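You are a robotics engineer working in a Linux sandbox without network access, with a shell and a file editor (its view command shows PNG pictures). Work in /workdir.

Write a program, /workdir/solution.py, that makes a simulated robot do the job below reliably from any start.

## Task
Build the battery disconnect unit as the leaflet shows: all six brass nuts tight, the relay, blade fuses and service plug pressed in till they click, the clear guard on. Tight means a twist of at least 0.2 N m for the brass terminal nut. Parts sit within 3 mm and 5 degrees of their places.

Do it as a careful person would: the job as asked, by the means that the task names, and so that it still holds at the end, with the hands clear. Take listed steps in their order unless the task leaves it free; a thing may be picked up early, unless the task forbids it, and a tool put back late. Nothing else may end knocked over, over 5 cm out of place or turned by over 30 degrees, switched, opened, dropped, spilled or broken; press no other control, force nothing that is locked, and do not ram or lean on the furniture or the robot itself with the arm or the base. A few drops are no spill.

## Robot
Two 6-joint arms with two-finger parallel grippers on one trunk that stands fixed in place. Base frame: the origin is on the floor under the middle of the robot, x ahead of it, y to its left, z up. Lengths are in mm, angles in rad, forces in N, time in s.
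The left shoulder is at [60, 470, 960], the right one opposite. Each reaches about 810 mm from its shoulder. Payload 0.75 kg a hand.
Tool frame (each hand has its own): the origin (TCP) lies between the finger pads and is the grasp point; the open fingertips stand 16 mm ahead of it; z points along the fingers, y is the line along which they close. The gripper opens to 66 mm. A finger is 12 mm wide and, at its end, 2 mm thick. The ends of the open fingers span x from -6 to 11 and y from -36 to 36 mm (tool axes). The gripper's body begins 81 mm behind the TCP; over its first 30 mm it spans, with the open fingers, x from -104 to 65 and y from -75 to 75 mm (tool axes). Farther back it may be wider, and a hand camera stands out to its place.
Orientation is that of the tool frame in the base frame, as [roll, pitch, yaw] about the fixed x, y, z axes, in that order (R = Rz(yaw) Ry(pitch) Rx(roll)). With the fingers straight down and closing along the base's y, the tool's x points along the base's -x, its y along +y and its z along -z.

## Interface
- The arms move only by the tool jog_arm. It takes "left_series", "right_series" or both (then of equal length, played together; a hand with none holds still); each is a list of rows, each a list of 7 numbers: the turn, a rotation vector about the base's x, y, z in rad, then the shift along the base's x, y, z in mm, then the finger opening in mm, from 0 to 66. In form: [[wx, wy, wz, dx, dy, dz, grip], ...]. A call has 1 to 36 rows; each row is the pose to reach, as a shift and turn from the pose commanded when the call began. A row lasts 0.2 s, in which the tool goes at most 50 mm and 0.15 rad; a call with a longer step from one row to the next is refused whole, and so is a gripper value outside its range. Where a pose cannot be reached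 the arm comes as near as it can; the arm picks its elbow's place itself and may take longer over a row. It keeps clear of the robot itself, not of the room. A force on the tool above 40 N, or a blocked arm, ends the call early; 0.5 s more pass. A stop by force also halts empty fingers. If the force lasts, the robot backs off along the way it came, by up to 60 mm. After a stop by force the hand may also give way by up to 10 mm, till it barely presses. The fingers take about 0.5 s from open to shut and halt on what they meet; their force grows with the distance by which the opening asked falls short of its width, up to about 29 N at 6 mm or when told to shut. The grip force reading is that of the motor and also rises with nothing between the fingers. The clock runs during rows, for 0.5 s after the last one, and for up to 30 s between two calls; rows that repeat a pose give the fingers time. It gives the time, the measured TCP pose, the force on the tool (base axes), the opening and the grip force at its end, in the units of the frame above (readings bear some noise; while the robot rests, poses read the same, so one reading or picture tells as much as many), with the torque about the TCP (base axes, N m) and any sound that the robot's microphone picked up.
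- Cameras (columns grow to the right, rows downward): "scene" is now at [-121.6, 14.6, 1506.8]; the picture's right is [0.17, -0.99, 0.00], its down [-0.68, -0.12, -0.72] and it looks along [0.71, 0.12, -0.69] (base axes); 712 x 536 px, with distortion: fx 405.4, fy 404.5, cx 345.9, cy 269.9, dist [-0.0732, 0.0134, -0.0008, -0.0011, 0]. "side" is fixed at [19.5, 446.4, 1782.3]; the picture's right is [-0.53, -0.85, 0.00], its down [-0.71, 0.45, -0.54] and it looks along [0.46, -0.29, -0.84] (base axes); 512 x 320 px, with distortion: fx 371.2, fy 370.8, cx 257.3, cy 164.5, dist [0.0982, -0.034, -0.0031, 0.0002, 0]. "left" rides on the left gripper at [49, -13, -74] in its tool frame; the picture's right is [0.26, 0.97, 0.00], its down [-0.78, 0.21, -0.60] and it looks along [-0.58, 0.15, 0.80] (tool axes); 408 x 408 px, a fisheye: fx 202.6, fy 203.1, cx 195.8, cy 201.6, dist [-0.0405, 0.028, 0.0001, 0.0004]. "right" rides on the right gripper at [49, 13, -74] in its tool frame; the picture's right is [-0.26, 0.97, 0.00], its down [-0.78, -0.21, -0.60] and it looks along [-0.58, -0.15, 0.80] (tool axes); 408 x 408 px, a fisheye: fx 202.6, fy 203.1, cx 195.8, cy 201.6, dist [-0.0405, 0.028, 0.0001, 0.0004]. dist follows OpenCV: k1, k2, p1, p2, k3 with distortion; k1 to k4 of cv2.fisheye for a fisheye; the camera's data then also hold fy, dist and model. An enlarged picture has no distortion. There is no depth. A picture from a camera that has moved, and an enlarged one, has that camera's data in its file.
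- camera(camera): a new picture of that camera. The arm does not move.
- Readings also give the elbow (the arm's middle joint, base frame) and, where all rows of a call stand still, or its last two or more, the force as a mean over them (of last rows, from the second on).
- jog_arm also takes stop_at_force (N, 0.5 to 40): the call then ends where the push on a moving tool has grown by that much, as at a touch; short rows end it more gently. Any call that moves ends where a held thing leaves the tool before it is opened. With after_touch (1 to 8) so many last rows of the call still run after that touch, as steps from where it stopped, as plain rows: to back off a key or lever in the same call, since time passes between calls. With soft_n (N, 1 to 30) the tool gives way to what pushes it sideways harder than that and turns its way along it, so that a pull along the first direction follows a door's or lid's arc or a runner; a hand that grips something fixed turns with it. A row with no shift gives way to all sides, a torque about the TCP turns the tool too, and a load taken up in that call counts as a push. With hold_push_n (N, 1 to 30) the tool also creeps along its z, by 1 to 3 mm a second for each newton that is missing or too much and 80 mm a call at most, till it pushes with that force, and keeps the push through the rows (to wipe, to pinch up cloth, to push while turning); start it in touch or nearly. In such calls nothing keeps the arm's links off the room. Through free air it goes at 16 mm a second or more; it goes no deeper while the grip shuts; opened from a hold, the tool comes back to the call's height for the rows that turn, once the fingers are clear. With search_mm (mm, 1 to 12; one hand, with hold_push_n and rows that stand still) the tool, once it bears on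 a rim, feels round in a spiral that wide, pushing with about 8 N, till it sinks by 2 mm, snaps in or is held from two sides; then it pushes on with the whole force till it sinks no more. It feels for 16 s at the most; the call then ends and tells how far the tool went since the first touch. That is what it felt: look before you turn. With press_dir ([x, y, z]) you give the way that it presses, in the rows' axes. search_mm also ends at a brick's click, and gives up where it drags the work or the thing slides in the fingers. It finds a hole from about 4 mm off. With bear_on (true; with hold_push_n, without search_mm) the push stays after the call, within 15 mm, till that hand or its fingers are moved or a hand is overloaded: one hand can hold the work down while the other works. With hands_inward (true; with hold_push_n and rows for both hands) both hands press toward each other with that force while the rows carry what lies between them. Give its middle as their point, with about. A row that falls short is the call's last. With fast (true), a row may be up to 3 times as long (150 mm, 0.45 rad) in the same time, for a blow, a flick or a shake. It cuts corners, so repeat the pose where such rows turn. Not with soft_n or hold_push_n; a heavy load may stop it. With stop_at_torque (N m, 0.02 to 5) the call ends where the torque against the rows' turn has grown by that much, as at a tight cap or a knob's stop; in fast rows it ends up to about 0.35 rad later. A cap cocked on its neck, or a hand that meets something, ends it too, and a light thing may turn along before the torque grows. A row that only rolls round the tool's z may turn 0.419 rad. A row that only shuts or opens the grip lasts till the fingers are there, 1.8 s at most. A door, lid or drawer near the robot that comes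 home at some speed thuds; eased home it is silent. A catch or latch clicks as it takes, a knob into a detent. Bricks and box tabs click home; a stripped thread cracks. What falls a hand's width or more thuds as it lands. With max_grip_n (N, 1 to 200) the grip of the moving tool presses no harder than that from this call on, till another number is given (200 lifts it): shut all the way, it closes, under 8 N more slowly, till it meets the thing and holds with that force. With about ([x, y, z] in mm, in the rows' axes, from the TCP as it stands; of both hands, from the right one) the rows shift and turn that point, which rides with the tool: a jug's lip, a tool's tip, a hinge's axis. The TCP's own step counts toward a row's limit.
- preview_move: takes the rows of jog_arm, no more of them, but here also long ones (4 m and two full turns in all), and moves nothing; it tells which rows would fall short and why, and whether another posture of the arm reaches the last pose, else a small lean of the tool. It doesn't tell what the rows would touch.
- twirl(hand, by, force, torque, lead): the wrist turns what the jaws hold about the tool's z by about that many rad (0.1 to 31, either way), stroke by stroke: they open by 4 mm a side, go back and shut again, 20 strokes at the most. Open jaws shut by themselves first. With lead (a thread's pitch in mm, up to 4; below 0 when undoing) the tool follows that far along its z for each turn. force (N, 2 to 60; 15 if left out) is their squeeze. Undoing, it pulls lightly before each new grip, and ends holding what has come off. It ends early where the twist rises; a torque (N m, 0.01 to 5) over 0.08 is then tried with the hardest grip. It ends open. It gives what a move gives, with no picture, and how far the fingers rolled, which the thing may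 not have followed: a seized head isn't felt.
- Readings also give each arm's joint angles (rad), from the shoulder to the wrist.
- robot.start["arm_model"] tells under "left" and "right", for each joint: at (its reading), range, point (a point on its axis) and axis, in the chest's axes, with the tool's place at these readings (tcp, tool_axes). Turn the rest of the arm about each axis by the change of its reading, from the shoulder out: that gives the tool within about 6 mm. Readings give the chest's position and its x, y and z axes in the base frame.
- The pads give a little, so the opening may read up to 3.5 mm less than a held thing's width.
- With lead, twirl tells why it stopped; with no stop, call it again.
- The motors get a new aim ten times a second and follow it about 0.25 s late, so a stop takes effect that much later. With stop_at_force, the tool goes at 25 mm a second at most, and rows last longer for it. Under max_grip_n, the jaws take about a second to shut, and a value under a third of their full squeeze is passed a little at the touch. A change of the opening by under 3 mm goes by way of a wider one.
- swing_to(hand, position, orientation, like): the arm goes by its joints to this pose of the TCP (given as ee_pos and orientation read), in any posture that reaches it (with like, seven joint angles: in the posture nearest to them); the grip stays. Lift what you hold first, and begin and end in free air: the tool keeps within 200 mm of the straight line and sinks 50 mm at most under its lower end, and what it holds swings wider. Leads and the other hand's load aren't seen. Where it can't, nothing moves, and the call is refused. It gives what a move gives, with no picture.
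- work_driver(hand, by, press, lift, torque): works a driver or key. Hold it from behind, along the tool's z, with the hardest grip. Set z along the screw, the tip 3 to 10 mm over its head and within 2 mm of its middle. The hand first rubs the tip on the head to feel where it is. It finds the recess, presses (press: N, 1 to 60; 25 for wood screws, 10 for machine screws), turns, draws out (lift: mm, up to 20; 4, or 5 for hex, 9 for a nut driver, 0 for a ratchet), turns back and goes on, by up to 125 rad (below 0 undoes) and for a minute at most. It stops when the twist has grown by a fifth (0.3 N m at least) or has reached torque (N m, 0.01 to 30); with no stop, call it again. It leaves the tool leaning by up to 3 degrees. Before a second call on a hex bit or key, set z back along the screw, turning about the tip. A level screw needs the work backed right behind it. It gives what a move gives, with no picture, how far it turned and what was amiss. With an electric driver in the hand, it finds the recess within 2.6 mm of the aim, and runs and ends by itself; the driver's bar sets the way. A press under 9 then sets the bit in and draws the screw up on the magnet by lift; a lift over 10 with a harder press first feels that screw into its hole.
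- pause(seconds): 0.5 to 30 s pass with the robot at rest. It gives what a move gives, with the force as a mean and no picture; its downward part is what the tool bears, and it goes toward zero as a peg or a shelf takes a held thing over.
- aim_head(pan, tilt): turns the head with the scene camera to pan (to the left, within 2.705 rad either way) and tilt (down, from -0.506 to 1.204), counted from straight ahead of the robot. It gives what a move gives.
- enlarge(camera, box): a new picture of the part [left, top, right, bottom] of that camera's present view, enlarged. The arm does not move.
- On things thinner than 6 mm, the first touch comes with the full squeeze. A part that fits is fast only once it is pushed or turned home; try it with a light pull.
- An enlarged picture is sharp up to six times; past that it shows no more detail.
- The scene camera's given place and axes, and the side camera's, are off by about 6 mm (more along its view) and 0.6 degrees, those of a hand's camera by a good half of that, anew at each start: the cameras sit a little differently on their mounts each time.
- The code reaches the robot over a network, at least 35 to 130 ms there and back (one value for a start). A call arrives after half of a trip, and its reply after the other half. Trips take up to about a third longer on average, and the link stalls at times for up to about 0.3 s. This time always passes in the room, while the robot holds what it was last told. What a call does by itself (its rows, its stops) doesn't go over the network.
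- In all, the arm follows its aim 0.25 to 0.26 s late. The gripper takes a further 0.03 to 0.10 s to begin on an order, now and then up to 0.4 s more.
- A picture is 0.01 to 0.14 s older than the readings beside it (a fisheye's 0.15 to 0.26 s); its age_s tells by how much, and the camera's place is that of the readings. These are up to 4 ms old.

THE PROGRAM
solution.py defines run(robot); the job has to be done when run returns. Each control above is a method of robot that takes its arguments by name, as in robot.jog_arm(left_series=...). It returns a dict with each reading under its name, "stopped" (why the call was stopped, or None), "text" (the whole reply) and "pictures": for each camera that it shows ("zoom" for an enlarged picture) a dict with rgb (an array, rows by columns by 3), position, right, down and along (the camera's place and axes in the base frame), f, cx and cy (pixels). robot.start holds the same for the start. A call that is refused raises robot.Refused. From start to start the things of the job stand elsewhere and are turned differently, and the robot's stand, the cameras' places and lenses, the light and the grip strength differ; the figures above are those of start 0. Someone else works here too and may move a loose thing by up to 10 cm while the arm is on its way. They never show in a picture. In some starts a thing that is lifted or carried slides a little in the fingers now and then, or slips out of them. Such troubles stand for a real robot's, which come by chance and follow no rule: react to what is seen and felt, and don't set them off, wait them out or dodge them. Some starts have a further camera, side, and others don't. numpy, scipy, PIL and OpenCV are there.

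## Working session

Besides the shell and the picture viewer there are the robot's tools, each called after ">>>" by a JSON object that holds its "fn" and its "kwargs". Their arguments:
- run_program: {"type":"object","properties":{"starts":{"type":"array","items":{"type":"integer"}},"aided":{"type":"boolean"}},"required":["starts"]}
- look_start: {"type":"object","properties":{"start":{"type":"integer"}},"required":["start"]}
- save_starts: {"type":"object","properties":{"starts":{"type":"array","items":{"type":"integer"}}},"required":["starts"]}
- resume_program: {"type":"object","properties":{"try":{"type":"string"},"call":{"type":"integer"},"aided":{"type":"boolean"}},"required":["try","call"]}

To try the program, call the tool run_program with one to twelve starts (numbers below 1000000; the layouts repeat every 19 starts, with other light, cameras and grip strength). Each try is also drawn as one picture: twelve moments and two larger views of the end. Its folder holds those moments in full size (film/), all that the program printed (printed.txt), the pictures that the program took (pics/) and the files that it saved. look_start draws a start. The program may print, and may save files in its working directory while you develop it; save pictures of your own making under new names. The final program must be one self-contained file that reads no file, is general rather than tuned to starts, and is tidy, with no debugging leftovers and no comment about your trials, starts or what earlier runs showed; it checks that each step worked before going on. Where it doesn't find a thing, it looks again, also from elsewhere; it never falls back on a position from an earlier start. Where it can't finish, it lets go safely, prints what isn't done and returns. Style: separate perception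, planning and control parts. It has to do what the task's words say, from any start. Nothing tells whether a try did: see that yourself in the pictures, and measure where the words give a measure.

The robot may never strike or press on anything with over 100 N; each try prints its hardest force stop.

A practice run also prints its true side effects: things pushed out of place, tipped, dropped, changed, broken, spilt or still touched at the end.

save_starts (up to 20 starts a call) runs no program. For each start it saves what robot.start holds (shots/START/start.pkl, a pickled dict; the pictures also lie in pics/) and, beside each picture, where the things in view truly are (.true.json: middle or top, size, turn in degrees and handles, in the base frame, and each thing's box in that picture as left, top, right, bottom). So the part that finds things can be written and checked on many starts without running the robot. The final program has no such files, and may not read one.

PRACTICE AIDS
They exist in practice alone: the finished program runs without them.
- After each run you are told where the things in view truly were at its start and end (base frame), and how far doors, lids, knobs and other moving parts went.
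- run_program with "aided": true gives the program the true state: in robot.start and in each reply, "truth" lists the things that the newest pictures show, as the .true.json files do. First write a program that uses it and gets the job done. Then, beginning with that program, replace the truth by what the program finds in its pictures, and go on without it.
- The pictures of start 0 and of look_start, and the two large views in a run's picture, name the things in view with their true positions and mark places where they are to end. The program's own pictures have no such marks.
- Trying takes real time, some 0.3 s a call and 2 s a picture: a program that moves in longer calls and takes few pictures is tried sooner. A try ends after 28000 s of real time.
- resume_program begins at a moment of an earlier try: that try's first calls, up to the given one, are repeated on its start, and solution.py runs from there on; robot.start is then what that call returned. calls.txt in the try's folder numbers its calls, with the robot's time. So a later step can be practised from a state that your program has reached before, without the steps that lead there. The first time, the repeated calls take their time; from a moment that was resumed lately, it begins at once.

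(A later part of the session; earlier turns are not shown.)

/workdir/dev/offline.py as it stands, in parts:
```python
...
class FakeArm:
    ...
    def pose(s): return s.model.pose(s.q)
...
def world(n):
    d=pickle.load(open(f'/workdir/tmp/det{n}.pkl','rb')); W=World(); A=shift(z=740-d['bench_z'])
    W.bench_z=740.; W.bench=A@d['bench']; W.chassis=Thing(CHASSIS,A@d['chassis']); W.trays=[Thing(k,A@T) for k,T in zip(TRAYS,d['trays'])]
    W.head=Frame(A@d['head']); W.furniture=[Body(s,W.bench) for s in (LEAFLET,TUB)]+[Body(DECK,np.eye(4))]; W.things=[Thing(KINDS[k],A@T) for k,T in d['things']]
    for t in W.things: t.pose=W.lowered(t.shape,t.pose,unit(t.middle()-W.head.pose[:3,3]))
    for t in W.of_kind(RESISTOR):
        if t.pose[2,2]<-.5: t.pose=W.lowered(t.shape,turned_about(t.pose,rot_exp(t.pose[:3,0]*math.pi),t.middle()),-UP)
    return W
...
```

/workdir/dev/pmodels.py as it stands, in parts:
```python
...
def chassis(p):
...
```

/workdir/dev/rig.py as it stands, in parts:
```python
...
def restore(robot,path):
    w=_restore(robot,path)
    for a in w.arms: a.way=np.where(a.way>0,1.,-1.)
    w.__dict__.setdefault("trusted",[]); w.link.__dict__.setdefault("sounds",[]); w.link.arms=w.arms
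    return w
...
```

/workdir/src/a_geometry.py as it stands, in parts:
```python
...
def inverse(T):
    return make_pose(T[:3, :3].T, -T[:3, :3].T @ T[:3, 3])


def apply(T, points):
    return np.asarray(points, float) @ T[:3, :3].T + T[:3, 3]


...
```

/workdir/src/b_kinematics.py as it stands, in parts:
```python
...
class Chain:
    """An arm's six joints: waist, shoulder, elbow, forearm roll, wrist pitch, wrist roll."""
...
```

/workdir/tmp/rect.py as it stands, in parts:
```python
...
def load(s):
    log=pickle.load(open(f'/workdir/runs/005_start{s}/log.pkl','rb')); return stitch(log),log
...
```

```bash
cd /workdir; for s in 0 35; do echo "=== $s"; grep -v '^\s*$' runs/051_start$s/printed.txt | grep -v "miss \|calibrated" | cut -c1-200 | tail -58; done; cat tmp/u3.txt | paste -sd'|' | fold -w 220
```

```text
=== 0
swing [0.  0.6 1.2 0.  0.6 0. ] -> [ 0.   0.6  1.2  0.   0.6 -0. ] [434.3 139.3 -63.3] [-19.3  -1.    0.3] None 1.9 s
out [ 294.05 -651.7    -4.44] 25 -> [ 309.13 -678.95    3.81] q [0.91 0.52 0.61] d [103.8   1.8  91.5] F [-32.6   0.6  -5.4] 33 
jog in wr- [ -90.  200. -110.] 8 -> [ -89.33  204.68 -113.39] q [0.82 0.73 0.49] d [-10.7   1.  -11. ] F [37.3  1.1  3.1] 37 
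swing [0.  0.6 1.2 0.  0.6 0. ] -> [ 0.   0.6  1.2 -0.   0.6 -0. ] [-91.5  -3.3 -80.8] [22.2  0.4 -2.3] None 1.3 s
out [ 289.07 -645.4    -2.74] 25 -> [ 290.94 -650.17    3.21] q [0.89 0.55 0.61] d [100.1   2.5  91.4] F [-28.5   0.   -4. ] 29 
jog in wr+ [-90. 200.  30.] 8 -> [-87.52 204.45  28.  ] q [0.81 0.75 0.63] d [-25.9   0.7 -36.5] F [34.4  0.2  2.5] 34 
swing [0.  0.6 1.2 0.  0.6 0. ] -> [ 0.   0.6  1.2 -0.   0.6  0. ] [-73.7  -2.6 -54.9] [23.2  0.4 -2.5] None 1.3 s
out [ 288.49 -645.76    1.19] 25 -> [ 295.83 -658.61   14.79] q [0.9  0.54 0.61] d [99.8  2.8 89.8] F [-25.6   0.9  -4. ] 26 
swing [ 0.    0.81  0.74  0.01  0.5  -0.  ] -> [ 0.    0.82  0.72  0.01  0.52 -0.  ] [-10.7  -0.1 -10.5] [35.4  0.5  3.8] None 1.0 s
swing [0.  0.6 1.2 0.  0.6 0. ] -> [ 0.    0.6   1.2  -0.02  0.6   0.02] [-89.7  -3.9 -79.5] [22.7  0.7 -3.3] None 1.4 s
out [ 348.61 -778.84    1.55] 25 -> [ 356.7  -791.56   12.78] q [0.96 0.41 0.61] d [110.9   0.8 107.7] F [-25.5   0.4  -2.6] 26 
jog in wr- [ -90.  200. -110.] 8 -> [ -79.36  187.91 -103.56] q [0.88 0.6  0.51] d [ -6.2  -0.4 -11.3] F [39.   0.2  5.2] 39 
swing [0.  0.6 1.2 0.  0.6 0. ] -> [ 0.   0.6  1.2 -0.   0.6  0. ] [-104.9    0.7  -96.8] [23.2 -0.4 -2.4] None 1.5 s
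out [ 348.16 -778.48   -0.28] 25 -> [ 354.69 -790.58    4.86] q [0.96 0.41 0.61] d [111.4  -1.4 110.1] F [-19.1   0.2  -0.6] 19 
jog in wr+ [-90. 200.  30.] 8 -> [-89.64 205.66  34.01] q [0.87 0.61 0.64] d [-20.8  -0.9 -36.5] F [37.9 -0.7  4.3] 38 
swing [0.  0.6 1.2 0.  0.6 0. ] -> [ 0.    0.61  1.19 -0.01  0.61  0.01] [-90.2   1.9 -73.3] [25.1 -0.7 -0.4] None 1.5 s
out [ 345.58 -771.56   -7.64] 25 -> [ 359.67 -794.12   -1.57] q [0.97 0.4  0.61] d [111.9  -2.4 108.9] F [-8.2 -0.3 -0.7] 8 
swing [-0.    0.88  0.6   0.01  0.5  -0.01] -> [-0.    0.88  0.59  0.01  0.51 -0.01] [-7.1  0.3 -8.7] [36.8  0.6  5.7] None 1.0 s
swing [0.   0.6  1.2  1.2  0.25 0.  ] -> [0.   0.6  1.2  1.18 0.24 0.01] [-55.4  48.1 -15. ] [20.8 -2.5 -5.2] None 2.1 s
out [ 199.55 -448.3     6.09] 25 -> [ 201.14 -449.75   10.41] q [0.8  0.75 0.25] d [55.3 -0.1 73.3] F [-14.3   3.2   5. ] 15 
jog in roll [-90. 200. -20.] 5 -> [-78.77 186.42 -17.08] q [0.73 0.93 0.24] d [-15.9  -1.2 -23.5] F [19.7 -0.7 -8.4] 21 
swing [0.   0.6  1.2  1.2  0.25 0.  ] -> [ 0.    0.6   1.2   1.21  0.25 -0.  ] [-39.2   1.1 -49.5] [19.3 -0.8 -7.8] None 1.0 s
out [ 198.87 -448.62    4.14] 25 -> [ 197.65 -447.42    6.93] q [0.8  0.75 0.25] d [54.7  0.  73.8] F [-14.9   3.2   4.7] 16 
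swing [-0.    0.71  0.95  1.4   0.23 -0.2 ] -> [-0.    0.71  0.95  1.38  0.23 -0.19] [-17.4  -0.9 -22.4] [20.  -2.2 -7.4] None 1.1 s
swing [0.   0.6  1.2  1.2  0.25 0.  ] -> [0.   0.61 1.2  1.2  0.25 0.01] [-36.9   1.2 -51.4] [18.2 -0.8 -6.7] None 1.1 s
out [ 197.3  -445.38    3.8 ] 25 -> [ 199.11 -449.07   10.14] q [0.8  0.75 0.26] d [54.7 -0.6 73.2] F [-15.2   3.2   4.9] 16 
jog in noroll [-90. 200.  30.] 5 -> [-93.24 209.03  26.25] q [0.71 0.96 0.28] d [-22.3   4.6 -34.8] F [20.6 -2.  -6.3] 22 
=== 35
[83 131s c27 f1] take contactor right off 1.2 0.2 tilt 53 up 0.0
   at grasp [-0.57 -0.41 -0.88  0.21  0.05 -0.2 ] width 41.5 41.4 32.7
[86 138s c27 f1] test lift 14.20 [-0.65 -0.37 12.32] [ 22.6  12.3 -15.8]
   held q 0.48 [-0.73 -0.31  0.65  0.23 -0.54  0.61]
   held q 0.49 [-0.03  0.01  0.33 -0.3   0.16 -0.25]
   left q 0.50 [-0.87  0.5  -0.31 -0.03 -0.51  0.13]
== 40 205 7 0 x 226.1 y_z -0.27 [ 0.46  1.12  0.85  0.05  0.47 -0.49] slack 0.10 gap -7.9
== 40 180 7 0 x 226.1 y_z 0.00 [ 0.46  1.12  0.85  0.05  0.47 -0.06] slack 0.10 gap -12.3
== 50 180 7 0 x 226.1 y_z 0.00 [ 0.46  1.06  1.07  0.07  0.14 -0.07] slack -0.08 gap 0.7
== 40 155 7 0 x 226.1 y_z 0.27 [0.45 1.12 0.85 0.06 0.47 0.37] slack 0.10 gap 3.9
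   pressed [-0.31  0.57 -0.69] gone [  1.61 -16.29   0.38] thing [ -0.86 -20.38   0.01  -0.23   1.95  -1.13] q 0.50
== 50 205 7 0 x 245.7 y_z -0.32 [ 0.44  1.03  1.13  0.06  0.1  -0.5 ] slack -0.12 gap -4.0
== 50 155 7 0 x 245.7 y_z 0.32 [0.43 1.03 1.13 0.13 0.1  0.3 ] slack -0.12 gap 4.0
== 45 180 3 0 x 245.7 y_z 0.00 [ 0.43  1.05  1.04  0.05  0.26 -0.06] slack 0.04 gap 1.0
   pressed [0.27 0.01 0.11] gone [  1.45 -15.36  -0.02] thing [-0.17  0.46  0.35  0.01 -0.49  0.08] q 0.45
== 45 180 12 0 x 245.2 y_z 0.00 [ 0.44  1.05  1.04  0.05  0.26 -0.06] slack 0.04 gap 3.6
   pressed [ 1.06 -0.76 -0.85] gone [  0.09 -22.89  -6.78] thing [ 0.05 -0.13  0.22  0.02 -0.1   0.01] q 0.44
== 45 180 7 10 x 245.3 y_z 0.00 [ 0.44  1.05  1.04  0.05  0.26 -0.06] slack 0.04 gap 3.8
   pressed [ 0.2  -0.41 -0.63] gone [  2.57 -21.45  -0.  ] thing [ 0.08  0.53 -0.07 -0.19  0.28 -0.01] q 0.44
== 42 0 7 0 x 244.8 y_z 0.00 [0.43 1.06 1.01 0.06 0.34 3.07] slack -0.04 gap -25.0
== 42 90 7 0 x 244.8 y_z 0.67 [0.42 1.06 1.01 0.09 0.34 1.46] slack 0.12 gap -4.0
== 42 230 7 0 x 244.8 y_z -0.51 [ 0.44  1.07  0.99  0.04  0.36 -0.91] slack 0.14 gap 7.4
   pressed [-0.47  1.02 -1.22] gone [  0.89 -17.53   0.29] thing [ -1.12 -20.46  -0.26  -0.06   0.05  -1.  ] q 0.44
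== 42 130 7 0 x 265.0 y_z 0.51 [0.4  1.03 1.06 0.08 0.32 0.78] slack 0.10 gap 4.0
   pressed [-0.99  1.35 -0.93] gone [  1.78 -17.1    0.16] thing [ -0.07 -19.26  -0.2   -0.38   1.49  -1.53] q 0.52
== 58 180 7 0 x 283.8 y_z 0.00 [ 0.39  0.99  1.34  3.17  0.2  -3.18] slack -0.97 gap -25.2
[[-133.86 -108.86   -3.86]| [ 133.86  108.86   75.26]]|[-47.04 -16.1 ] -1 inf False|[-59.98  71.38] 1 inf False|[ -56.49 -103.51] 0 1.2 False|[-63.61  56.39] 0 inf False|[56.32 32.31] 0 inf False|[-64.2  -51.06] -1 0.7 F
alse|[65.78 41.56] 0 inf False|[-30.94 -16.61] 1 inf False|[-33.75 -10.84] -1 inf False|[-46.74  16.11] 1 inf False|[72.78 54.45] 0 inf False|[-67.03  71.66] 1 inf False|[31.32 40.66] 0 inf False|[-53.63  52.13] -1 inf F
alse|[76.51 27.37] 1 inf False|[-53.1   59.38] -1 inf False|[74.14 36.03] -1 inf False|[-119.35  -80.2 ] -1 0.7 False|[-119.03  -91.23] 0 0.7 False|[-111.96  -60.61] 0 1.3 False|[-57.05  16.04] 1 inf False|[-80.54  26.66
] 0 inf False|[-15.14  27.79] 0 inf False|[-28.54  23.92] -1 inf False|[-55.31  44.39] 1 inf False|[-102.07  -60.9 ] -1 0.7 False|[-47.92   2.83] 0 inf False|[-84.43  46.24] -1 inf False|[-52.81  58.95] 1 inf False|[72.9
5 36.82] 0 inf False|[-49.91  28.49] -1 inf False|[-71.46 -68.12] 0 0.8 False|[-107.73  -86.12] 1 0.0 False|[-66.8   47.36] -1 inf False|[15.62 85.23] 0 inf False|[-53.62  22.95] 1 inf False|[-62.08 -81.73] 1 0.0 False|[
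-74.76  27.67] 0 inf False|[25.81 29.42] 1 inf False|[-67.97  57.05] -1 inf False|[-116.17  -97.46] 0 0.7 False|[-45.36  50.07] 0 inf False|[-65.77  63.23] 1 inf False|[-107.19  -72.2 ] -1 0.7 False|[-28.29  75.18] -1 in
f False|[ -9.39 -49.5 ] 0 3.3 False|[-71.24  41.17] 1 inf False|[-53.62  50.71] 1 inf False|[-32.34  44.02] 1 inf False|[-87.26 -62.88] 0 0.8 False|[-50.08  -6.61] 0 inf False|[-41.5   -7.75] 1 inf False|[81.27 24.43] 1 
inf False|[-48.67  26.91] 0 inf False|[-11.37  21.21] 0 inf False|[-32.09  76.44] -1 inf False|[-44.3   22.44] 1 inf False|[-8.4  38.22] 0 inf False|[-2.25 36.68] 1 inf False|[-49.32  52.91] -1 inf False|[-34.69  73.3 ] 
1 5.5 False|[-36.36 -17.49] -1 inf False|[82.27 48.34] 0 inf False|[-65.53  42.79] 1 inf False|[-60.57 -79.81] 0 1.5 False|[-113.41  -56.33] -1 0.7 False|[74.74 32.75] -1 inf False|[13.67 49.65] -1 inf False|[-55.3  -56.
85] 0 1.7 False|[-31.61  52.55] 1 inf False
```

```bash
cd /workdir; cat > tmp/u4.py <<'E'
from offline import *
n=0
for f in sorted(glob.glob('/workdir/runs/04[37]*/log.pkl')+glob.glob('/workdir/runs/03[3-9]*/log.pkl')):
    d=f.split('/')[-2]; L=pickle.load(open(f,'rb')); txt=open(f.replace('log.pkl','printed.txt')).read(); n+=1
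    import re
    calls=[int(m.group(1)) for m in re.finditer(r'! (\d+) jog_arm.*held thing left',txt)]
    if not calls: continue
    cks=sorted(glob.glob(f'/workdir/runs/{d}/ck_*'))
    for c in calls:
        e=[x for x in L if x['call']>=c][0]; ck=[k for k in cks if int(k.split('ck_')[1][:4])<c]
        try: C=restore(None,ck[-1]).world.chassis.pose
        except Exception as x: C=None
        p=Chain(e['side']).pose(e['q'])[:3,3]
        print(d,c,e['held'],e['who'][1:],None if C is None else apply(inverse(C),p).round())
print(n)
E
./py tmp/u4.py 2>&1 | tail -60; ls runs/050_start122/pics | head -80 | tail -22 | paste -sd' '; sed -n 70,80p runs/050_start122/calls.txt | paste -sd' '; ls runs/050_start122 runs/050_start27 runs/050_start8| grep ck_; cat runs/050_start122/pics/$(ls runs/050_start122/pics | grep json | tail -1) | head -c 700
```

```text
033_start3 81 nut ['travel', 'set_down'] [  -8. -130.   78.]
033_start9 1209 nut ['aim', 'seat'] [83. 12. 98.]
036_start12 89 nut ['travel', 'set_down'] [-222. -113.   56.]
036_start12 511 nut ['travel', 'seat'] [-69.  85. 107.]
036_start16 473 None ['screw', 'tighten'] [ 1. 55. 99.]
043_start22 138 blue blade fuse ['travel', 'set_down'] [ 147. -124.   45.]
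043_start22 933 barrier plate ['back_off', 'clear_hand'] [-302.   79.   89.]
043_start24 98 resistor ['travel', 'set_down'] [ -76. -150.   86.]
043_start31 742 nut ['back_off', 'clear_hand'] [-95.   0. 130.]
047_start115 372 main fuse ['travel', 'seat'] [-343.   37.  132.]
047_start115 1299 service plug ['travel', 'seat'] [398. -34. 116.]
047_start121 260 main fuse ['travel', 'seat'] [-442.   -1.  134.]
39
044_left.json 044_left.png 045_zoom.json 045_zoom.png 047_left.json 047_left.png 048_zoom.json 048_zoom.png 051_left.json 051_left.png 052_zoom.json 052_zoom.png 056_right.json 056_right.png 057_zoom.json 057_zoom.png 060_right.json 060_right.png 061_zoom.json 061_zoom.png 064_right.json 064_right.png
70 113.3 s enlarge 71 119.2 s jog_arm 72 119.3 s camera 73 119.4 s enlarge 74 124.0 s jog_arm 75 138.7 s jog_arm 76 138.8 s enlarge 77 139.0 s enlarge 78 140.7 s jog_arm 79 142.4 s jog_arm 80 146.5 s jog_arm
ck_0074_cal.pkl
ck_0080_cal.pkl
ck_0072_cal.pkl
ck_0077_gripped.pkl
{"position": [-125.0, -0.0, 1499.5], "right": [-0.0011, -1.0, 0.0], "down": [-0.7519, 0.0008, -0.6593], "along": [0.6593, -0.0007, -0.7519], "f": 1993.0, "cx": -658.1, "cy": 402.3, "age_s": 0.028}
```

```bash
cd /workdir; ls runs/050_start122/pics | grep png | sed -n 41,110p | paste -sd' '; grep -l "def shot\|json.load" tmp/*.py dev/*.py | head; sed -n 1,200p src/c_fitting.py | grep -n "class Fit" -A95
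```

```text
065_zoom.png 068_right.png 069_zoom.png 071_right.png 072_zoom.png 075_right.png 076_zoom.png 078_right.png 079_zoom.png 082_right.png 083_zoom.png 086_right.png 087_zoom.png 091_zoom.png 092_zoom.png 097_zoom.png 098_scene.png 099_zoom.png 100_zoom.png 101_zoom.png 102_zoom.png 103_zoom.png 104_zoom.png 105_zoom.png 106_zoom.png 107_zoom.png 108_zoom.png 109_zoom.png 110_zoom.png 111_zoom.png 112_zoom.png 113_zoom.png 114_zoom.png 115_zoom.png 116_zoom.png 119_zoom.png 120_zoom.png 124_zoom.png 125_scene.png 126_zoom.png 127_zoom.png 128_zoom.png 129_zoom.png 130_zoom.png 131_zoom.png 132_zoom.png 133_zoom.png 134_zoom.png 135_zoom.png 136_zoom.png 137_zoom.png 138_zoom.png 139_zoom.png 140_zoom.png 141_zoom.png 142_zoom.png 143_zoom.png 146_zoom.png 147_zoom.png 152_right.png 153_zoom.png 181_zoom.png 185_zoom.png 186_zoom.png 190_zoom.png 194_right.png 196_right.png 197_zoom.png 201_zoom.png 202_zoom.png
tmp/built.py
tmp/ls38.py
tmp/tc.py
tmp/tp.py
tmp/tq.py
tmp/tr.py
dev/bundle.py
dev/inspset.py
dev/pmodels.py
dev/scenes.py
191:class Fit:
192-    """Moves the free frames (bodies, cameras) till the bodies' edges lie on those of the pictures."""
193-
194-    SHARE = 0.25    # neighbouring edge points err alike, so each counts as a part of a measurement
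195-
196-    def __init__(self, pairs, free, scene, most=400):
197-        """pairs: (picture, body); scene: the bodies that may hide edges, or a function that gives them for a picture."""
198-        self.pairs, self.free, self.most = pairs, free, most
199-        self.scene = scene if callable(scene) else lambda picture: scene
200-        self.edges = []
```

```bash
cd /workdir; cat dev/inspset.py; sed -n 200,290p src/c_fitting.py; cat tmp/built.py
```

```text
"""the hand pictures that were taken for inspect, with calibrated poses"""
from rig import *
import json,re
def load_shot(d,call):
    calls=[int(l.split()[0]) for l in open(d+'/calls.txt') if l.split()[-1] in('enlarge','camera')]
    fs=sorted((f for f in glob.glob(d+'/pics/*.json') if '/000_' not in f and 'true' not in f),key=lambda f:int(f.split('/')[-1].split('_')[0]))
    if len(fs)!=len(calls) or call not in calls: print('count',d,len(fs),len(calls),call in calls); return None
    f=[fs[calls.index(call)]]
    s=json.load(open(f[0])); s['rgb']=cv2.imread(f[0][:-4]+'png')[...,::-1].copy(); return s
def cases(pattern,kind='nut'):
    for d in sorted(glob.glob(pattern)):
        L=open(d+'/printed.txt').read().split('\n'); cks=sorted(glob.glob(d+'/ck_*.pkl'))
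        for i,l in enumerate(L):
            m=re.match(r'\[(\d+) .*\] take '+kind+' ',l); bad=False
            if l.startswith(f'Trouble: the {kind} is not where it was.'): m=re.match(r'\[(\d+) ',L[i+1]); bad=True
            if not m: continue
            call=int(m.group(1)); ck=[c for c in cks if int(c.split('ck_')[1][:4])<call][-1]
            w=restore(None,os.path.abspath(ck)); s=load_shot(d,call)
            if s is None: continue
            T=Picture.stated_pose(s)
            best=[]
            for a in w.arms:
                q=a.chain.solve(T@inverse(a.model.camera)); best.append((norm(a.chain.pose(q)[:3,3]-(T@inverse(a.model.camera))[:3,3])+abs(q[3])*.01,a,q))
            side=re.search(r' (left|right) off',l); a,q=[b[1:] for b in best if b[1].side==side.group(1)][0] if side else min(best,key=lambda b:b[0])[1:]
            eye=a.model.pose(q)@a.model.mount(); pic=Picture(s,Frame(eye))
            ray=pic.rays(pic.size/2)[0]
            ts=[t for t in w.world.things if t.kind.name==kind and not t.place]
            t=min(ts,key=lambda t:norm(np.cross(t.middle()-eye[:3,3],ray))); miss=norm(np.cross(t.middle()-eye[:3,3],ray))
            yield d,call,bad,w,a,q,pic,t,miss
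        self.edges = []
        self.prior = np.zeros((6 * len(free),) * 2)
        for k, frame in enumerate(free):
            self.prior[6 * k:6 * k + 6, 6 * k:6 * k + 6] = frame.weight

    def run(self, steps=(2, 1), search=False, at=None):
        """steps: how coarsely each round looks, in pixels, or in mm at the point 'at'."""
        for k, step in enumerate(steps):
            pixels = {p: step if at is None else max(1, round(step * p.focal[0] / norm(at - p.pose[:3, 3]))) for p, _ in self.pairs}
            self.edges = [e for e in (Edges(p, b, self.scene(p), pixels[p], self.most) for p, b in self.pairs) if e.count]
            if not self.edges:
                break
            searched = search and k == 0
            if searched:
                self._search()
            self._descend((5, 3, 2) if searched else (12, 8, 5, 3, 2) if k == 0 else (6, 4, 2.5, 2))
        return self

    def quality(self, body=None, picture=None):
        """The share of edge points that were found, and how many there are."""
        chosen = [e.support() for e in self.edges if body in (None, e.body) and picture in (None, e.picture)]
        found, total = np.sum(chosen, 0) if chosen else (0, 0)
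        return found / max(total, 1e-6), total

    def _jacobian(self, edges):
        points, g = edges.gradients()
        J = np.zeros((edges.count, len(self.prior)))
        for k, frame in enumerate(self.free):
            sign = (frame is edges.body) - (frame is edges.picture.frame)
            if sign:
                J[:, 6 * k:6 * k + 6] = sign * np.c_[g, np.cross(points - frame.pose[:3, 3], g)]
        return J

    def _strain(self):
        return np.concatenate([difference(f.belief, f.pose) for f in self.free])

    def _move(self, step):
        for k, frame in enumerate(self.free):
            frame.pose = nudge(frame.pose, step[6 * k:6 * k + 6])

    def _search(self, tries=500):
        """Draws poses from the belief, and narrows down on those under which most edges are found."""
        random = np.random.default_rng(0)
        J = np.vstack([self._jacobian(e) / e.step for e in self.edges])
        offsets = np.vstack([e.offsets / e.step for e in self.edges])
        scores = np.vstack([e.scores * e.worth[:, None] for e in self.edges])
        some = np.linspace(0, len(J) - 1, min(len(J), 250)).astype(int)
        J, offsets, scores = J[some], offsets[some], scores[some]
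        grid = np.arange(-2 * PROFILE - 4, 2 * PROFILE + 5) / 2
        root = np.linalg.cholesky(np.linalg.inv(self.prior))
        strain, parents = self._strain(), np.zeros((1, len(root)))
        for spread, width in ((1.0, 2.0), (0.5, 1.5), (0.25, 1.0), (0.12, 0.8)):
            table = (scores[:, None] * np.exp(-0.5 * ((offsets[:, None] - grid[None, :, None]) / width) ** 2)).max(2)
            steps = parents[random.integers(len(parents), size=tries)] + spread * random.standard_normal((tries, len(root))) @ root.T
            steps = np.vstack([parents, steps])
            cell = np.clip(np.rint(2 * (steps @ J.T - grid[0])).astype(int), 0, len(grid) - 1)
            merit = table[np.arange(len(J)), cell].mean(1) - 0.003 * (((steps - strain) @ self.prior) * (steps - strain)).sum(1)
            parents = steps[np.argsort(-merit)[:12]]
        self._move(parents[0])

    def _descend(self, widths):
        jacobians = [self._jacobian(e) for e in self.edges]
        moved = [e.moved() for e in self.edges]
        strain, step = self._strain(), np.zeros(len(self.prior))
        for width in np.repeat(widths, 2):
            H, b = self.prior.copy(), self.prior @ (strain - step)
            for edges, J, start in zip(self.edges, jacobians, moved):
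                miss, fit = edges.match(start + J @ step, width)
                w = self.SHARE * edges.worth * fit / (edges.noise * max(1, width / 3)) ** 2
                H += (J * w[:, None]).T @ J
                b += J.T @ (w * miss)
            step += np.linalg.solve(H, b)
        self._move(step)
        covariance = np.linalg.inv(H)
        for k, frame in enumerate(self.free):
            frame.covariance = covariance[6 * k:6 * k + 6, 6 * k:6 * k + 6]
"""Builds the battery disconnect unit as its leaflet shows.

Perception fits models of the parts to the edges and colours in the cameras' pictures.
Planning chooses holds, regrasps and clear ways for the two arms.
Control takes the soft arms to where they truly are wanted, and checks each step.
"""

import contextlib
import functools
import itertools
import math
from collections import namedtuple

import cv2
import numpy as np
from scipy import ndimage
from scipy.optimize import linear_sum_assignment
from scipy.spatial import ConvexHull
from scipy.spatial.transform import Rotation

# ----------------------------------------------------------------------------
# Geometry (lengths in mm, angles in rad, poses as 4 x 4 matrices)
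# ----------------------------------------------------------------------------

DEG = math.pi / 180
UP = np.array([0.0, 0.0, 1.0])


def rot_x(a):
    c, s = math.cos(a), math.sin(a)
    return np.array([[1, 0, 0], [0, c, -s], [0, s, c]])


def rot_y(a):
    c, s = math.cos(a), math.sin(a)
    return np.array([[c, 0, s], [0, 1, 0], [-s, 0, c]])


def rot_z(a):
    c, s = math.cos(a), math.sin(a)
    return np.array([[c, -s, 0], [s, c, 0], [0, 0, 1]])


def rot_exp(w):
    return cv2.Rodrigues(np.asarray(w, float))[0]


def rot_log(R):
    return Rotation.from_matrix(R).as_rotvec()


def norm(v):
    return float(np.linalg.norm(v))


def unit(v):
    v = np.asarray(v, float)
    return v / np.maximum(np.linalg.norm(v, axis=-1, keepdims=True), 1e-12)


def make_pose(R=None, p=None):
    T = np.eye(4)
    if R is not None:
        T[:3, :3] = R
    if p is not None:
        T[:3, 3] = p
    return T


def shift(x=0.0, y=0.0, z=0.0):
    return make_pose(None, (x, y, z))


def inverse(T):
    return make_pose(T[:3, :3].T, -T[:3, :3].T @ T[:3, 3])


def apply(T, points):
    return np.asarray(points, float) @ T[:3, :3].T + T[:3, 3]


def nudge(T, step):
    """The pose shifted by step[:3] and turned about its own origin by step[3:] (base axes)."""
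    return make_pose(rot_exp(step[3:]) @ T[:3, :3], T[:3, 3] + step[:3])


def difference(T, S):
    """The step that nudges S into T."""
    return np.r_[T[:3, 3] - S[:3, 3], rot_log(T[:3, :3] @ S[:3, :3].T)]


def blend(S, T, share):
    return nudge(S, difference(T, S) * share)


def turned_about(T, R, point):
    return make_pose(R @ T[:3, :3], R @ (T[:3, 3] - point) + point)


def rotation_between(a, b):
    axis = np.cross(a, b)
    if norm(axis) < 1e-9:
        return np.eye(3) if a @ b > 0 else rot_exp(unit(np.cross(a, (0.6, 0.7, 0.4))) * math.pi)
    return rot_exp(unit(axis) * math.atan2(norm(axis), a @ b))


def levelled(R):
    """The rotation R, tipped till its steepest axis stands upright."""
    axis = R[:, np.abs(R[2]).argmax()]
    return rotation_between(axis * np.sign(axis[2]), UP) @ R


def yaw_of(T):
    return math.atan2(T[1, 0], T[0, 0])


def tilt_of(T):
    return math.acos(max(-1.0, min(1.0, T[2, 2])))


# ----------------------------------------------------------------------------
# Shapes: every thing is a set of convex pieces
# ----------------------------------------------------------------------------

COLOURS = {
    "bench": (140, 160, 178), "mat": (80, 90, 105), "black": (22, 24, 28), "slate": (66, 72, 86),
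    "white": (195, 200, 210), "cream": (180, 182, 170), "steel": (120, 130, 155), "brass": (150, 130, 40),
    "copper": (135, 82, 50), "orange": (200, 95, 30), "red": (160, 25, 35), "yellow": (200, 185, 30),
    "green": (35, 135, 60), "blue": (35, 85, 180), "hole": (0, 0, 0), "finger": (20, 20, 22), "clear": (100, 120, 145),
}
MATERIAL = {name: i for i, name in enumerate(COLOURS)}
MOST_PLANES = 28


class Piece:
    """The convex hull of some points. A mark is a flat piece painted on a face that looks along 'face'."""

    def __init__(self, points, material, face=None, edges=True):
        self.points = np.asarray(points, float)
        self.material = MATERIAL[material]
        self.face = None if face is None else np.asarray(face, float)
        self.has_edges = edges

    def moved(self, R=np.eye(3), p=(0, 0, 0)):
        self.points = self.points @ R.T + p
        self.face = None if self.face is None else R @ self.face
        return self

    def hull(self):
        """Its planes, and its edges as (point, point, normal, normal)."""
        if self.face is not None:
            n = len(self.points)
            planes = self._planes(ConvexHull(np.vstack([self.points + 0.05 * self.face, self.points - 0.05 * self.face])))[0]
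            return planes, [(i, (i + 1) % n, self.face, self.face) for i in range(n)]
        hull = ConvexHull(self.points)
        planes, index = self._planes(hull)
        edges = []
        for k, (simplex, neighbours) in enumerate(zip(hull.simplices, hull.neighbors)):
            for j, other in enumerate(neighbours):
                if index[k] < index[other]:
                    edges.append((simplex[j - 1], simplex[j - 2], planes[index[k], :3], planes[index[other], :3]))
        return planes, edges

    @staticmethod
    def _planes(hull):
        same = np.abs(hull.equations[:, None] - hull.equations[None]).max(-1) < 1e-5
        first, index = np.unique(same.argmax(1), return_inverse=True)
        return hull.equations[first], index


def box(x, y, z, material, radius=0.0, edges=True):
    """A box between the given bounds, its edges rounded by radius."""
    low, high = np.array([x, y, z], float).T
    signs = np.array(list(itertools.product((-1, 1), repeat=3)))
    middle, half = (low + high) / 2, (high - low) / 2
    if not radius:
        return Piece(middle + signs * half, material, edges=edges)
    cuts = 0.586 * radius * (1 - np.eye(3))
    return Piece(np.vstack([middle + signs * (half - cut) for cut in cuts]), material, edges=edges)


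def span(middle, size):
    return middle - size / 2, middle + size / 2


def ring(x, y, z, diameter, sides):
    a = np.arange(sides) * 2 * math.pi / sides
    r = diameter / 2 * (1 if sides == 12 else 1 + (math.pi / sides) ** 2 / 3)
    return np.c_[x + r * np.cos(a), y + r * np.sin(a), np.full(sides, z)]


def drum(x, y, z, diameter, material, top_diameter=None, sides=24):
    """An upright cylinder or cone."""
    return Piece(np.vstack([ring(x, y, z[0], diameter, sides), ring(x, y, z[1], top_diameter or diameter, sides)]), material)


def disc(x, y, z, diameter, material, facing=1):
    return Piece(ring(x, y, z, diameter, 16), material, face=UP * facing)


def patch(x, y, z, material, facing=1):
    return Piece([(x[0], y[0], z), (x[1], y[0], z), (x[1], y[1], z), (x[0], y[1], z)], material, face=UP * facing)


class Shape:
    """Convex pieces in one frame, prepared for casting rays, finding edges and measuring gaps."""

    def __init__(self, pieces):
        self.pieces = pieces
        self.points = np.vstack([p.points for p in pieces])
        self.material = np.array([p.material for p in pieces])
        self.solid = np.array([p.face is None for p in pieces])
        self.opaque = self.material != MATERIAL["clear"]
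        self.low = np.array([p.points.min(0) for p in pieces]) - 0.06
        self.high = np.array([p.points.max(0) for p in pieces]) + 0.06
        self.bounds = np.array([self.low.min(0), self.high.max(0)])
        self.middle = self.bounds.mean(0)
        self.hull = self.points[ConvexHull(self.points).vertices]
        self.radius = float(np.linalg.norm(self.points - self.middle, axis=1).max())
        self.planes = np.zeros((len(pieces), MOST_PLANES, 4), np.float32)
        ends, normals, owners, first = [], [], [], 0
        for k, piece in enumerate(pieces):
            planes, edges = piece.hull()
            self.planes[k] = planes[np.arange(MOST_PLANES) % len(planes)]
            for i, j, a, b in edges if piece.has_edges else ():
                ends.append((first + i, first + j))
                normals.append((a, b))
                owners.append(k)
            first += len(piece.points)
        ends, owners = np.array(ends, int).reshape(-1, 2), np.array(owners, int)
        # Where two pieces of one material share an edge there is a seam, and nothing to see.
        keys = np.c_[np.round(self.points[ends].sum(1), 2), self.material[owners]]
        _, key, repeats = np.unique(keys, axis=0, return_inverse=True, return_counts=True)
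        single = repeats[key.ravel()] == 1
        self.edge_ends, self.edge_owner = ends[single], owners[single]
        self.edge_normals = np.array(normals, float).reshape(-1, 2, 3)[single]
        self.edge_sharp = ((self.edge_normals[:, 0] * self.edge_normals[:, 1]).sum(1) < 0.55) | ~self.solid[self.edge_owner]

    def cast(self, origin, directions):
        """For each ray: how far it goes to the first piece (inf for none), and that piece."""
        far, which = np.full(len(directions), np.inf, np.float32), np.zeros(len(directions), np.int16)
        to_middle = (self.middle - origin).astype(directions.dtype)
< truncated lines 348-2581 >
...3.5))
            arm.follow(arm.paced(arm.line(above, below), 12))
            off = difference(inverse(chassis) @ arm.held.thing.pose, goal)
            if off[2] < place.depth - place.entered + 0.25 * min(k, 3):
                return True
        return False

    def push_home(self, arm, chassis, goal, place):
        """Takes the held thing down to its goal, and presses it there till it clicks, if it is one that does. Tells whether it got there."""
        for force in (0, 6, 12, 17, 22, 27) if place.clicks else () if place.kind is NUT else (2,):
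            stop = arm.press(chassis @ goal @ inverse(arm.held.grasp), force)
            if stop or "snap" in self.link.sounds:
                break
        height = (inverse(chassis) @ arm.held.thing.pose - goal)[2, 3]
        return place.kind is NUT or height < 3.2 or "snap" in self.link.sounds

    def seat(self, arm, goal, place):
        """Puts the held thing into its place, at the pose goal on the chassis, and lets go of it."""
        thing = arm.held.thing
        for _ in range(4):
            over = self.world.chassis.pose @ shift(z=place.depth + 16) @ goal
            self.travel(arm, arm.model.solve(over @ inverse(arm.held.grasp)))
            chassis = self.aim(arm, goal, place)
            self.link.sounds.clear()
            entered = self.enter(arm, chassis, goal, place)
            if entered and self.push_home(arm, chassis, goal, place):
                break
            arm.glide(arm.line(shift(z=(over - thing.pose)[2, 3]) @ arm.pose()), 30)
            if place.kind is RELAY and not entered:     # from above, it doesn't show which way its blades run
                arm.held, thing.pose = arm.held._replace(grasp=arm.held.grasp @ QUARTER_TURN), thing.pose @ QUARTER_TURN
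                cost, goal = self.planner.goal_as_held(arm, place)
                if cost == np.inf:
                    raise Trouble("the relay has to be taken anew, to go in a quarter turn round")
        else:
            raise Trouble(f"the {place.name} did not go in")
        pinch = apply(inverse(arm.held.grasp), PINCH)
        arm.ease()
        self.let_go(arm)
        if place.clicks and "snap" in self.link.sounds:
            thing.pose = self.world.chassis.pose @ goal
        else:
            seen = self.eyes.see_left(arm, thing)
            off, lean = apply(inverse(chassis) @ thing.pose, pinch) - apply(goal, pinch), tilt_of(inverse(chassis @ goal) @ thing.pose)
            if not seen:
                raise Lost(thing, "is not where it was left")
            if place.kind is NUT and off[2] < -1.5:
                thing.pose = NUT.look_alikes(thing.pose)[0]
                raise Trouble(f"the {place.name} is upside down")
            if norm(off[:2]) > 3.0 or off[2] > (place.depth - 0.3 if place.kind is NUT else 2.6) or lean > 5 * DEG:
                raise Trouble(f"the {place.name} does not sit in its place")
        thing.place = place

    def screw(self, nut):
        """Turns a nut that sits on its stud, stroke by stroke, till it is tight."""
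        end = (self.world.chassis.pose @ nut.place.pose)[:3, 3]
        arm, poses = self.planner.strokes(nut, end)
        self.make_way(arm)
        self.travel(arm, arm.model.solve(backed(shift(*nut.pose[:3, 3]) @ poses[0], 32)), NUT_OPENING)
        if not self.eyes.see_left(arm, nut):
            nut.place = None
            raise Lost(nut, "is no longer on its stud")
        centre, upright = nut.pose[:3, 3].copy(), poses[0, 2, 2] < -0.999
        turns, stops, stop, drop = 0.0, 0, None, PITCH * STROKE_STEP / 360
        while stops < 2 and turns < 1.4 * USUAL_TURNS:
            free, wary = int((centre[2] - end[2] - 1.7) / drop), bool(stop) or turns > 1.2 * USUAL_TURNS
            brisk = upright and free > 8 and not wary
            stroke = shift(*centre) @ (poses[:free] @ shift(PINCH[0]) if brisk else poses[:7 if wary else MOST_ROWS - 1])
            stop = self._stroke(arm, stroke, brisk, wary)
            stops = stops + ("torque grew" in stop) if stop else 0
            turns += (len(stroke) - 1) * STROKE_STEP / 360
            centre[2] = max(centre[2] - drop * (len(stroke) - 1), end[2])
        self.back_off(arm)
        nut.pose = make_pose(nut.pose[:3, :3], np.r_[centre[:2], end[2]])
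        seen = self.eyes.see_left(arm, nut)
        if stops < 2 or not seen or nut.pose[2, 3] > end[2] + 2.5:
            raise Trouble(f"the {nut.place.name} did not get tight")

    def _stroke(self, arm, poses, brisk, wary):
        """Turns the nut through these poses of the tool: if brisk by the wrist alone, if wary slowly, so that
        the twist shows before the fingers slip. Tells why it was stopped, if it was."""
        postures = arm.model.solve(poses)
        back = np.abs(postures[:, 5] - arm.joints()[5]).argmin()
        if back:
            arm.follow(postures[back::-1])
        for attempt in range(4):
            if not arm.near(poses[0], 3.0):
                arm.approach(poses[0], 8)
            if brisk:
                arm.ease(None if attempt else postures[0])
            if arm.near(poses[0], 3.0):
                break
        arm.confirm(poses[0], 4.0)
        arm.grip(0)
        if arm.width() < 20:
            raise Trouble("the fingers missed the nut")
        rows = np.vstack([np.linspace(a, b, 4 if wary else 2)[1:] for a, b in zip(postures, postures[1:])] + [postures[-1]])
        stop = arm.send([np.r_[arm.command[:5], postures[-1, 5]]] if brisk else arm.commands_for(rows), stop_at_torque=TWIST)
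        arm.grip(NUT_OPENING)
        if brisk and not stop:
            arm.send([np.r_[arm.command[:5], postures[0, 5]]])
        return stop

    def tow(self, goal):
        """Slides the chassis to the pose goal, with a hand on a post at either side."""
        tools, way = self.planner.tow_holds(goal), (goal - self.world.chassis.pose)[:3, 3]
        for arm, T in zip(self.arms, tools):
            self.travel(arm, arm.model.solve(backed(T)), 36)
            arm.approach(T, HOVER - 10)
            arm.grip(0)
            if not 14 < arm.width() < 27:
                raise Trouble("the fingers did not close on a post")
        shares, commands = np.r_[0, 0, np.linspace(0, 1, int(norm(way) / 3) + 2), 1], {}
        for arm in self.arms:
            postures = arm.model.solve(np.array([shift(*way * share) @ arm.pose() for share in shares]))
            commands[arm] = arm.commands_for(postures) + [arm.give(q, TOW_FORCE * min(1, k / 3) * unit(way)) for k, q in enumerate(postures)]
        play(commands)
        gone = np.mean([(arm.pose() - T)[:3, 3] for arm, T in zip(self.arms, tools)], 0)
        self.world.move_chassis(shift(*gone[:2]) @ self.world.chassis.pose)
        for arm in self.arms:
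            arm.ease()
            arm.grip(36)
        for arm in self.arms:
            self.back_off(arm)
        self.make_way()
        if not self.eyes.see_chassis(4.0):
            raise Trouble("the chassis is not where it was left")


# ----------------------------------------------------------------------------
# The job
# ----------------------------------------------------------------------------

PATCH = np.array(list(itertools.product(*[np.linspace(-80, 80, 9)] * 2, [0])))      # what one look from near takes in, round a spot


class Job(Worker):
    ATTEMPTS = 8

    def __init__(self, robot):
        super().__init__(robot)
        self.done, self.shunned, self.keep_off, self.lost = [], [], [], []

    def steps(self):
        """The steps in the leaflet's order, by name."""
        steps = {"chassis": self.bring_chassis}
        for place in PLACES:
            steps[place.name] = functools.partial(self.fit, place)
            if place.kind is NUT:
                steps[place.name + " tight"] = functools.partial(self.tighten, place)
        return steps

    def run(self):
        try:
            if not self.world.chassis:
                self.prepare()
            for name, step in self.steps().items():
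                if name not in self.done:
                    self.persist(step)
                    self.done.append(name)
        except Trouble as trouble:
            print(f"Giving up: {trouble}.")
        self.finish()
        left = [name for name in self.steps() if name not in self.done]
        print("Not done: " + ", ".join(left) + "." if left else "The disconnect unit is built.")

    def prepare(self):
        """Finds the bench and the things on it, and learns where the hands truly are."""
        self.clear_view()
        for _ in range(3):
            picture = self.eyes.survey()
            if self.world.lay_out(picture):
                break
        else:
            raise Trouble("the chassis is not to be seen")
        self.world.find(picture, PARTS)
        for arm in self.arms:
            self.calibrate(arm)

    def persist(self, step):
        """Does a step; after any trouble the hands are cleared and the bench is looked over anew."""
        for attempt in range(self.ATTEMPTS):
            try:
                if attempt:
                    self.recover()
                return step()
            except Trouble as trouble:
                print(f"Trouble: {trouble}.")
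                self.lost += [trouble.thing] if isinstance(trouble, Lost) else []
        raise Trouble("the step failed again and again")

    def clear_hand(self, arm, for_good=False):
        """Sets down what the hand holds, or opens it, and takes it out of the way. What has nowhere to lie stays in it, or for good goes back."""
        if arm.held:
            self.back_off(arm, upward=True)
            self.eyes.see_held(arm)
            rest = self.planner.put_away(arm, self.keep_off)
            if rest is not None or for_good:
                self.set_down(arm, arm.held.origin if rest is None else rest)
        elif np.abs(arm.joints() - self.rest_posture(arm)).max() > 0.1:
            self.let_go(arm)
        self.park(arm)

    def recover(self):
        lost = [thing for thing in self.world.things if thing in self.lost]
        for thing in lost:
            self.world.forget(thing)
        for arm in self.arms:
            self.clear_hand(arm)
        self.eyes.see_chassis()
        for thing in lost:
            if self.world.over_chassis(thing, 40):
                self.look_for(thing.kind, np.r_[thing.middle()[:2], self.world.bench_z + 45])
        self.make_way()
        self.eyes.take_stock()

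    def finish(self):
        for arm, _ in itertools.product(self.arms if self.world.chassis else (), range(3)):
            with contextlib.suppress(Trouble):
                self.clear_hand(arm, True)

    def carry_out(self, move, place=None):
        """Does a planned move, or what of it the thing's true pose allows. A way of taking it that fails is shunned at that spot."""
        arm, thing = move.arm, move.thing
        self.shunned.append(Attempt(thing.kind, thing.middle(), arm, (thing.pose @ move.pick)[:3, :3]))
        if not self.take(move):
            self.shunned.pop()
            return
        fits = self.planner.putting_costs(arm, move.goal[None])[0] < np.inf
        rest = None if fits else self.planner.put_away(arm, self.keep_off)
        if rest is None and move.final:
            self.seat(arm, inverse(self.world.chassis.pose) @ move.goal, place)
        else:
            self.set_down(arm, move.goal if rest is None else rest)
        if fits:
            self.shunned.pop()

    def bring_chassis(self):
        """Draws the chassis within both arms' reach, after moving what is in its way or on the wrong side."""
        for _ in range(4):
            goal = self.planner.chassis_goal()
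            if norm((goal - self.world.chassis.pose)[:3, 3]) < 12:
                self.keep_off = []
                return
            self.keep_off = [self.planner.lane(goal)]
            self.stage(goal, self.keep_off[0])
            self.make_way()
            self.eyes.take_stock()
            if not any(lies_in(thing, self.keep_off[0]) for thing in self.world.things):
                self.tow(goal)
        raise Trouble("the chassis is not yet within reach")

    def stage(self, goal, lane):
        things = self.planner.allotment(goal)
        for k, place in sorted(((k, p) for k, p in enumerate(PLACES) if p.name in things), key=lambda kp: not lies_in(things[kp[1].name], lane)):
            ends = self.planner.ends(place, goal, self.planner.foreseen(goal, PLACES[:k]))[0]
            for _ in range(5):
                move = self.planner.staging_move(things[place.name], ends, lane, self.shunned)
                if not move:
                    break
                self.carry_out(move)

    def thing_for(self, place):
        """The loose thing that goes to a place. One that is missing is sought anew."""
        for search in (self.recover, functools.partial(self.seek, place.kind), None):
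            thing = self.planner.allotment(self.world.chassis.pose).get(place.name)
            if thing:
                return thing
            if search:
                search()
        raise Trouble(f"no {place.kind.name} is to be found")

    def seek(self, kind):
        """Looks for a missing thing with the hands' cameras: on the chassis, then on the bench, first where the head sees least."""
        self.world.ghosts.clear()
        spots = apply(self.world.bench, [(x, y, MAT + 10) for x in range(-480, 481, 160) for y in (-135, 0, 135)])
        spots = sorted(spots, key=lambda spot: self.eyes.share_seen(self.eyes.head, None, spot + PATCH))
        for spot in [*apply(self.world.chassis.pose, [(x, y, 45) for x in (-70, 70) for y in (-50, 50)]), *spots]:
            if len(self.world.of_kind(kind)) < kind.count:
                self.look_for(kind, spot)

    def look_for(self, kind, spot):
        with contextlib.suppress(Trouble):
            picture = self.eyes.from_hand(self.look_from_near(spot), spot + PATCH, 0)
            self.world.find(picture, [kind], self.eyes.robot(), (spot, 120))

    def fit(self, place):
        if any(thing.place is place for thing in self.world.things):
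            return
        self.eyes.see_chassis(1.0)
        for arm in self.arms:
            if arm.held and arm.held.thing.kind is place.kind:
                return self.seat(arm, self.planner.goal_as_held(arm, place, True)[1], place)
        for _ in range(10):
            thing = self.thing_for(place)
            move = self.planner.next_move(thing, place, self.shunned)
            if move:
                self.carry_out(move, place)
            elif not self.eyes.inspect(thing, self.look_from_near(thing.middle())):
                raise Lost(thing)
            if thing.place:
                return
        raise Trouble(f"there is no way to get the {place.name} into its place")

    def tighten(self, place):
        self.fit(place)
        self.screw(next(thing for thing in self.world.things if thing.place is place))


def run(robot):
    Job(robot).run()
```

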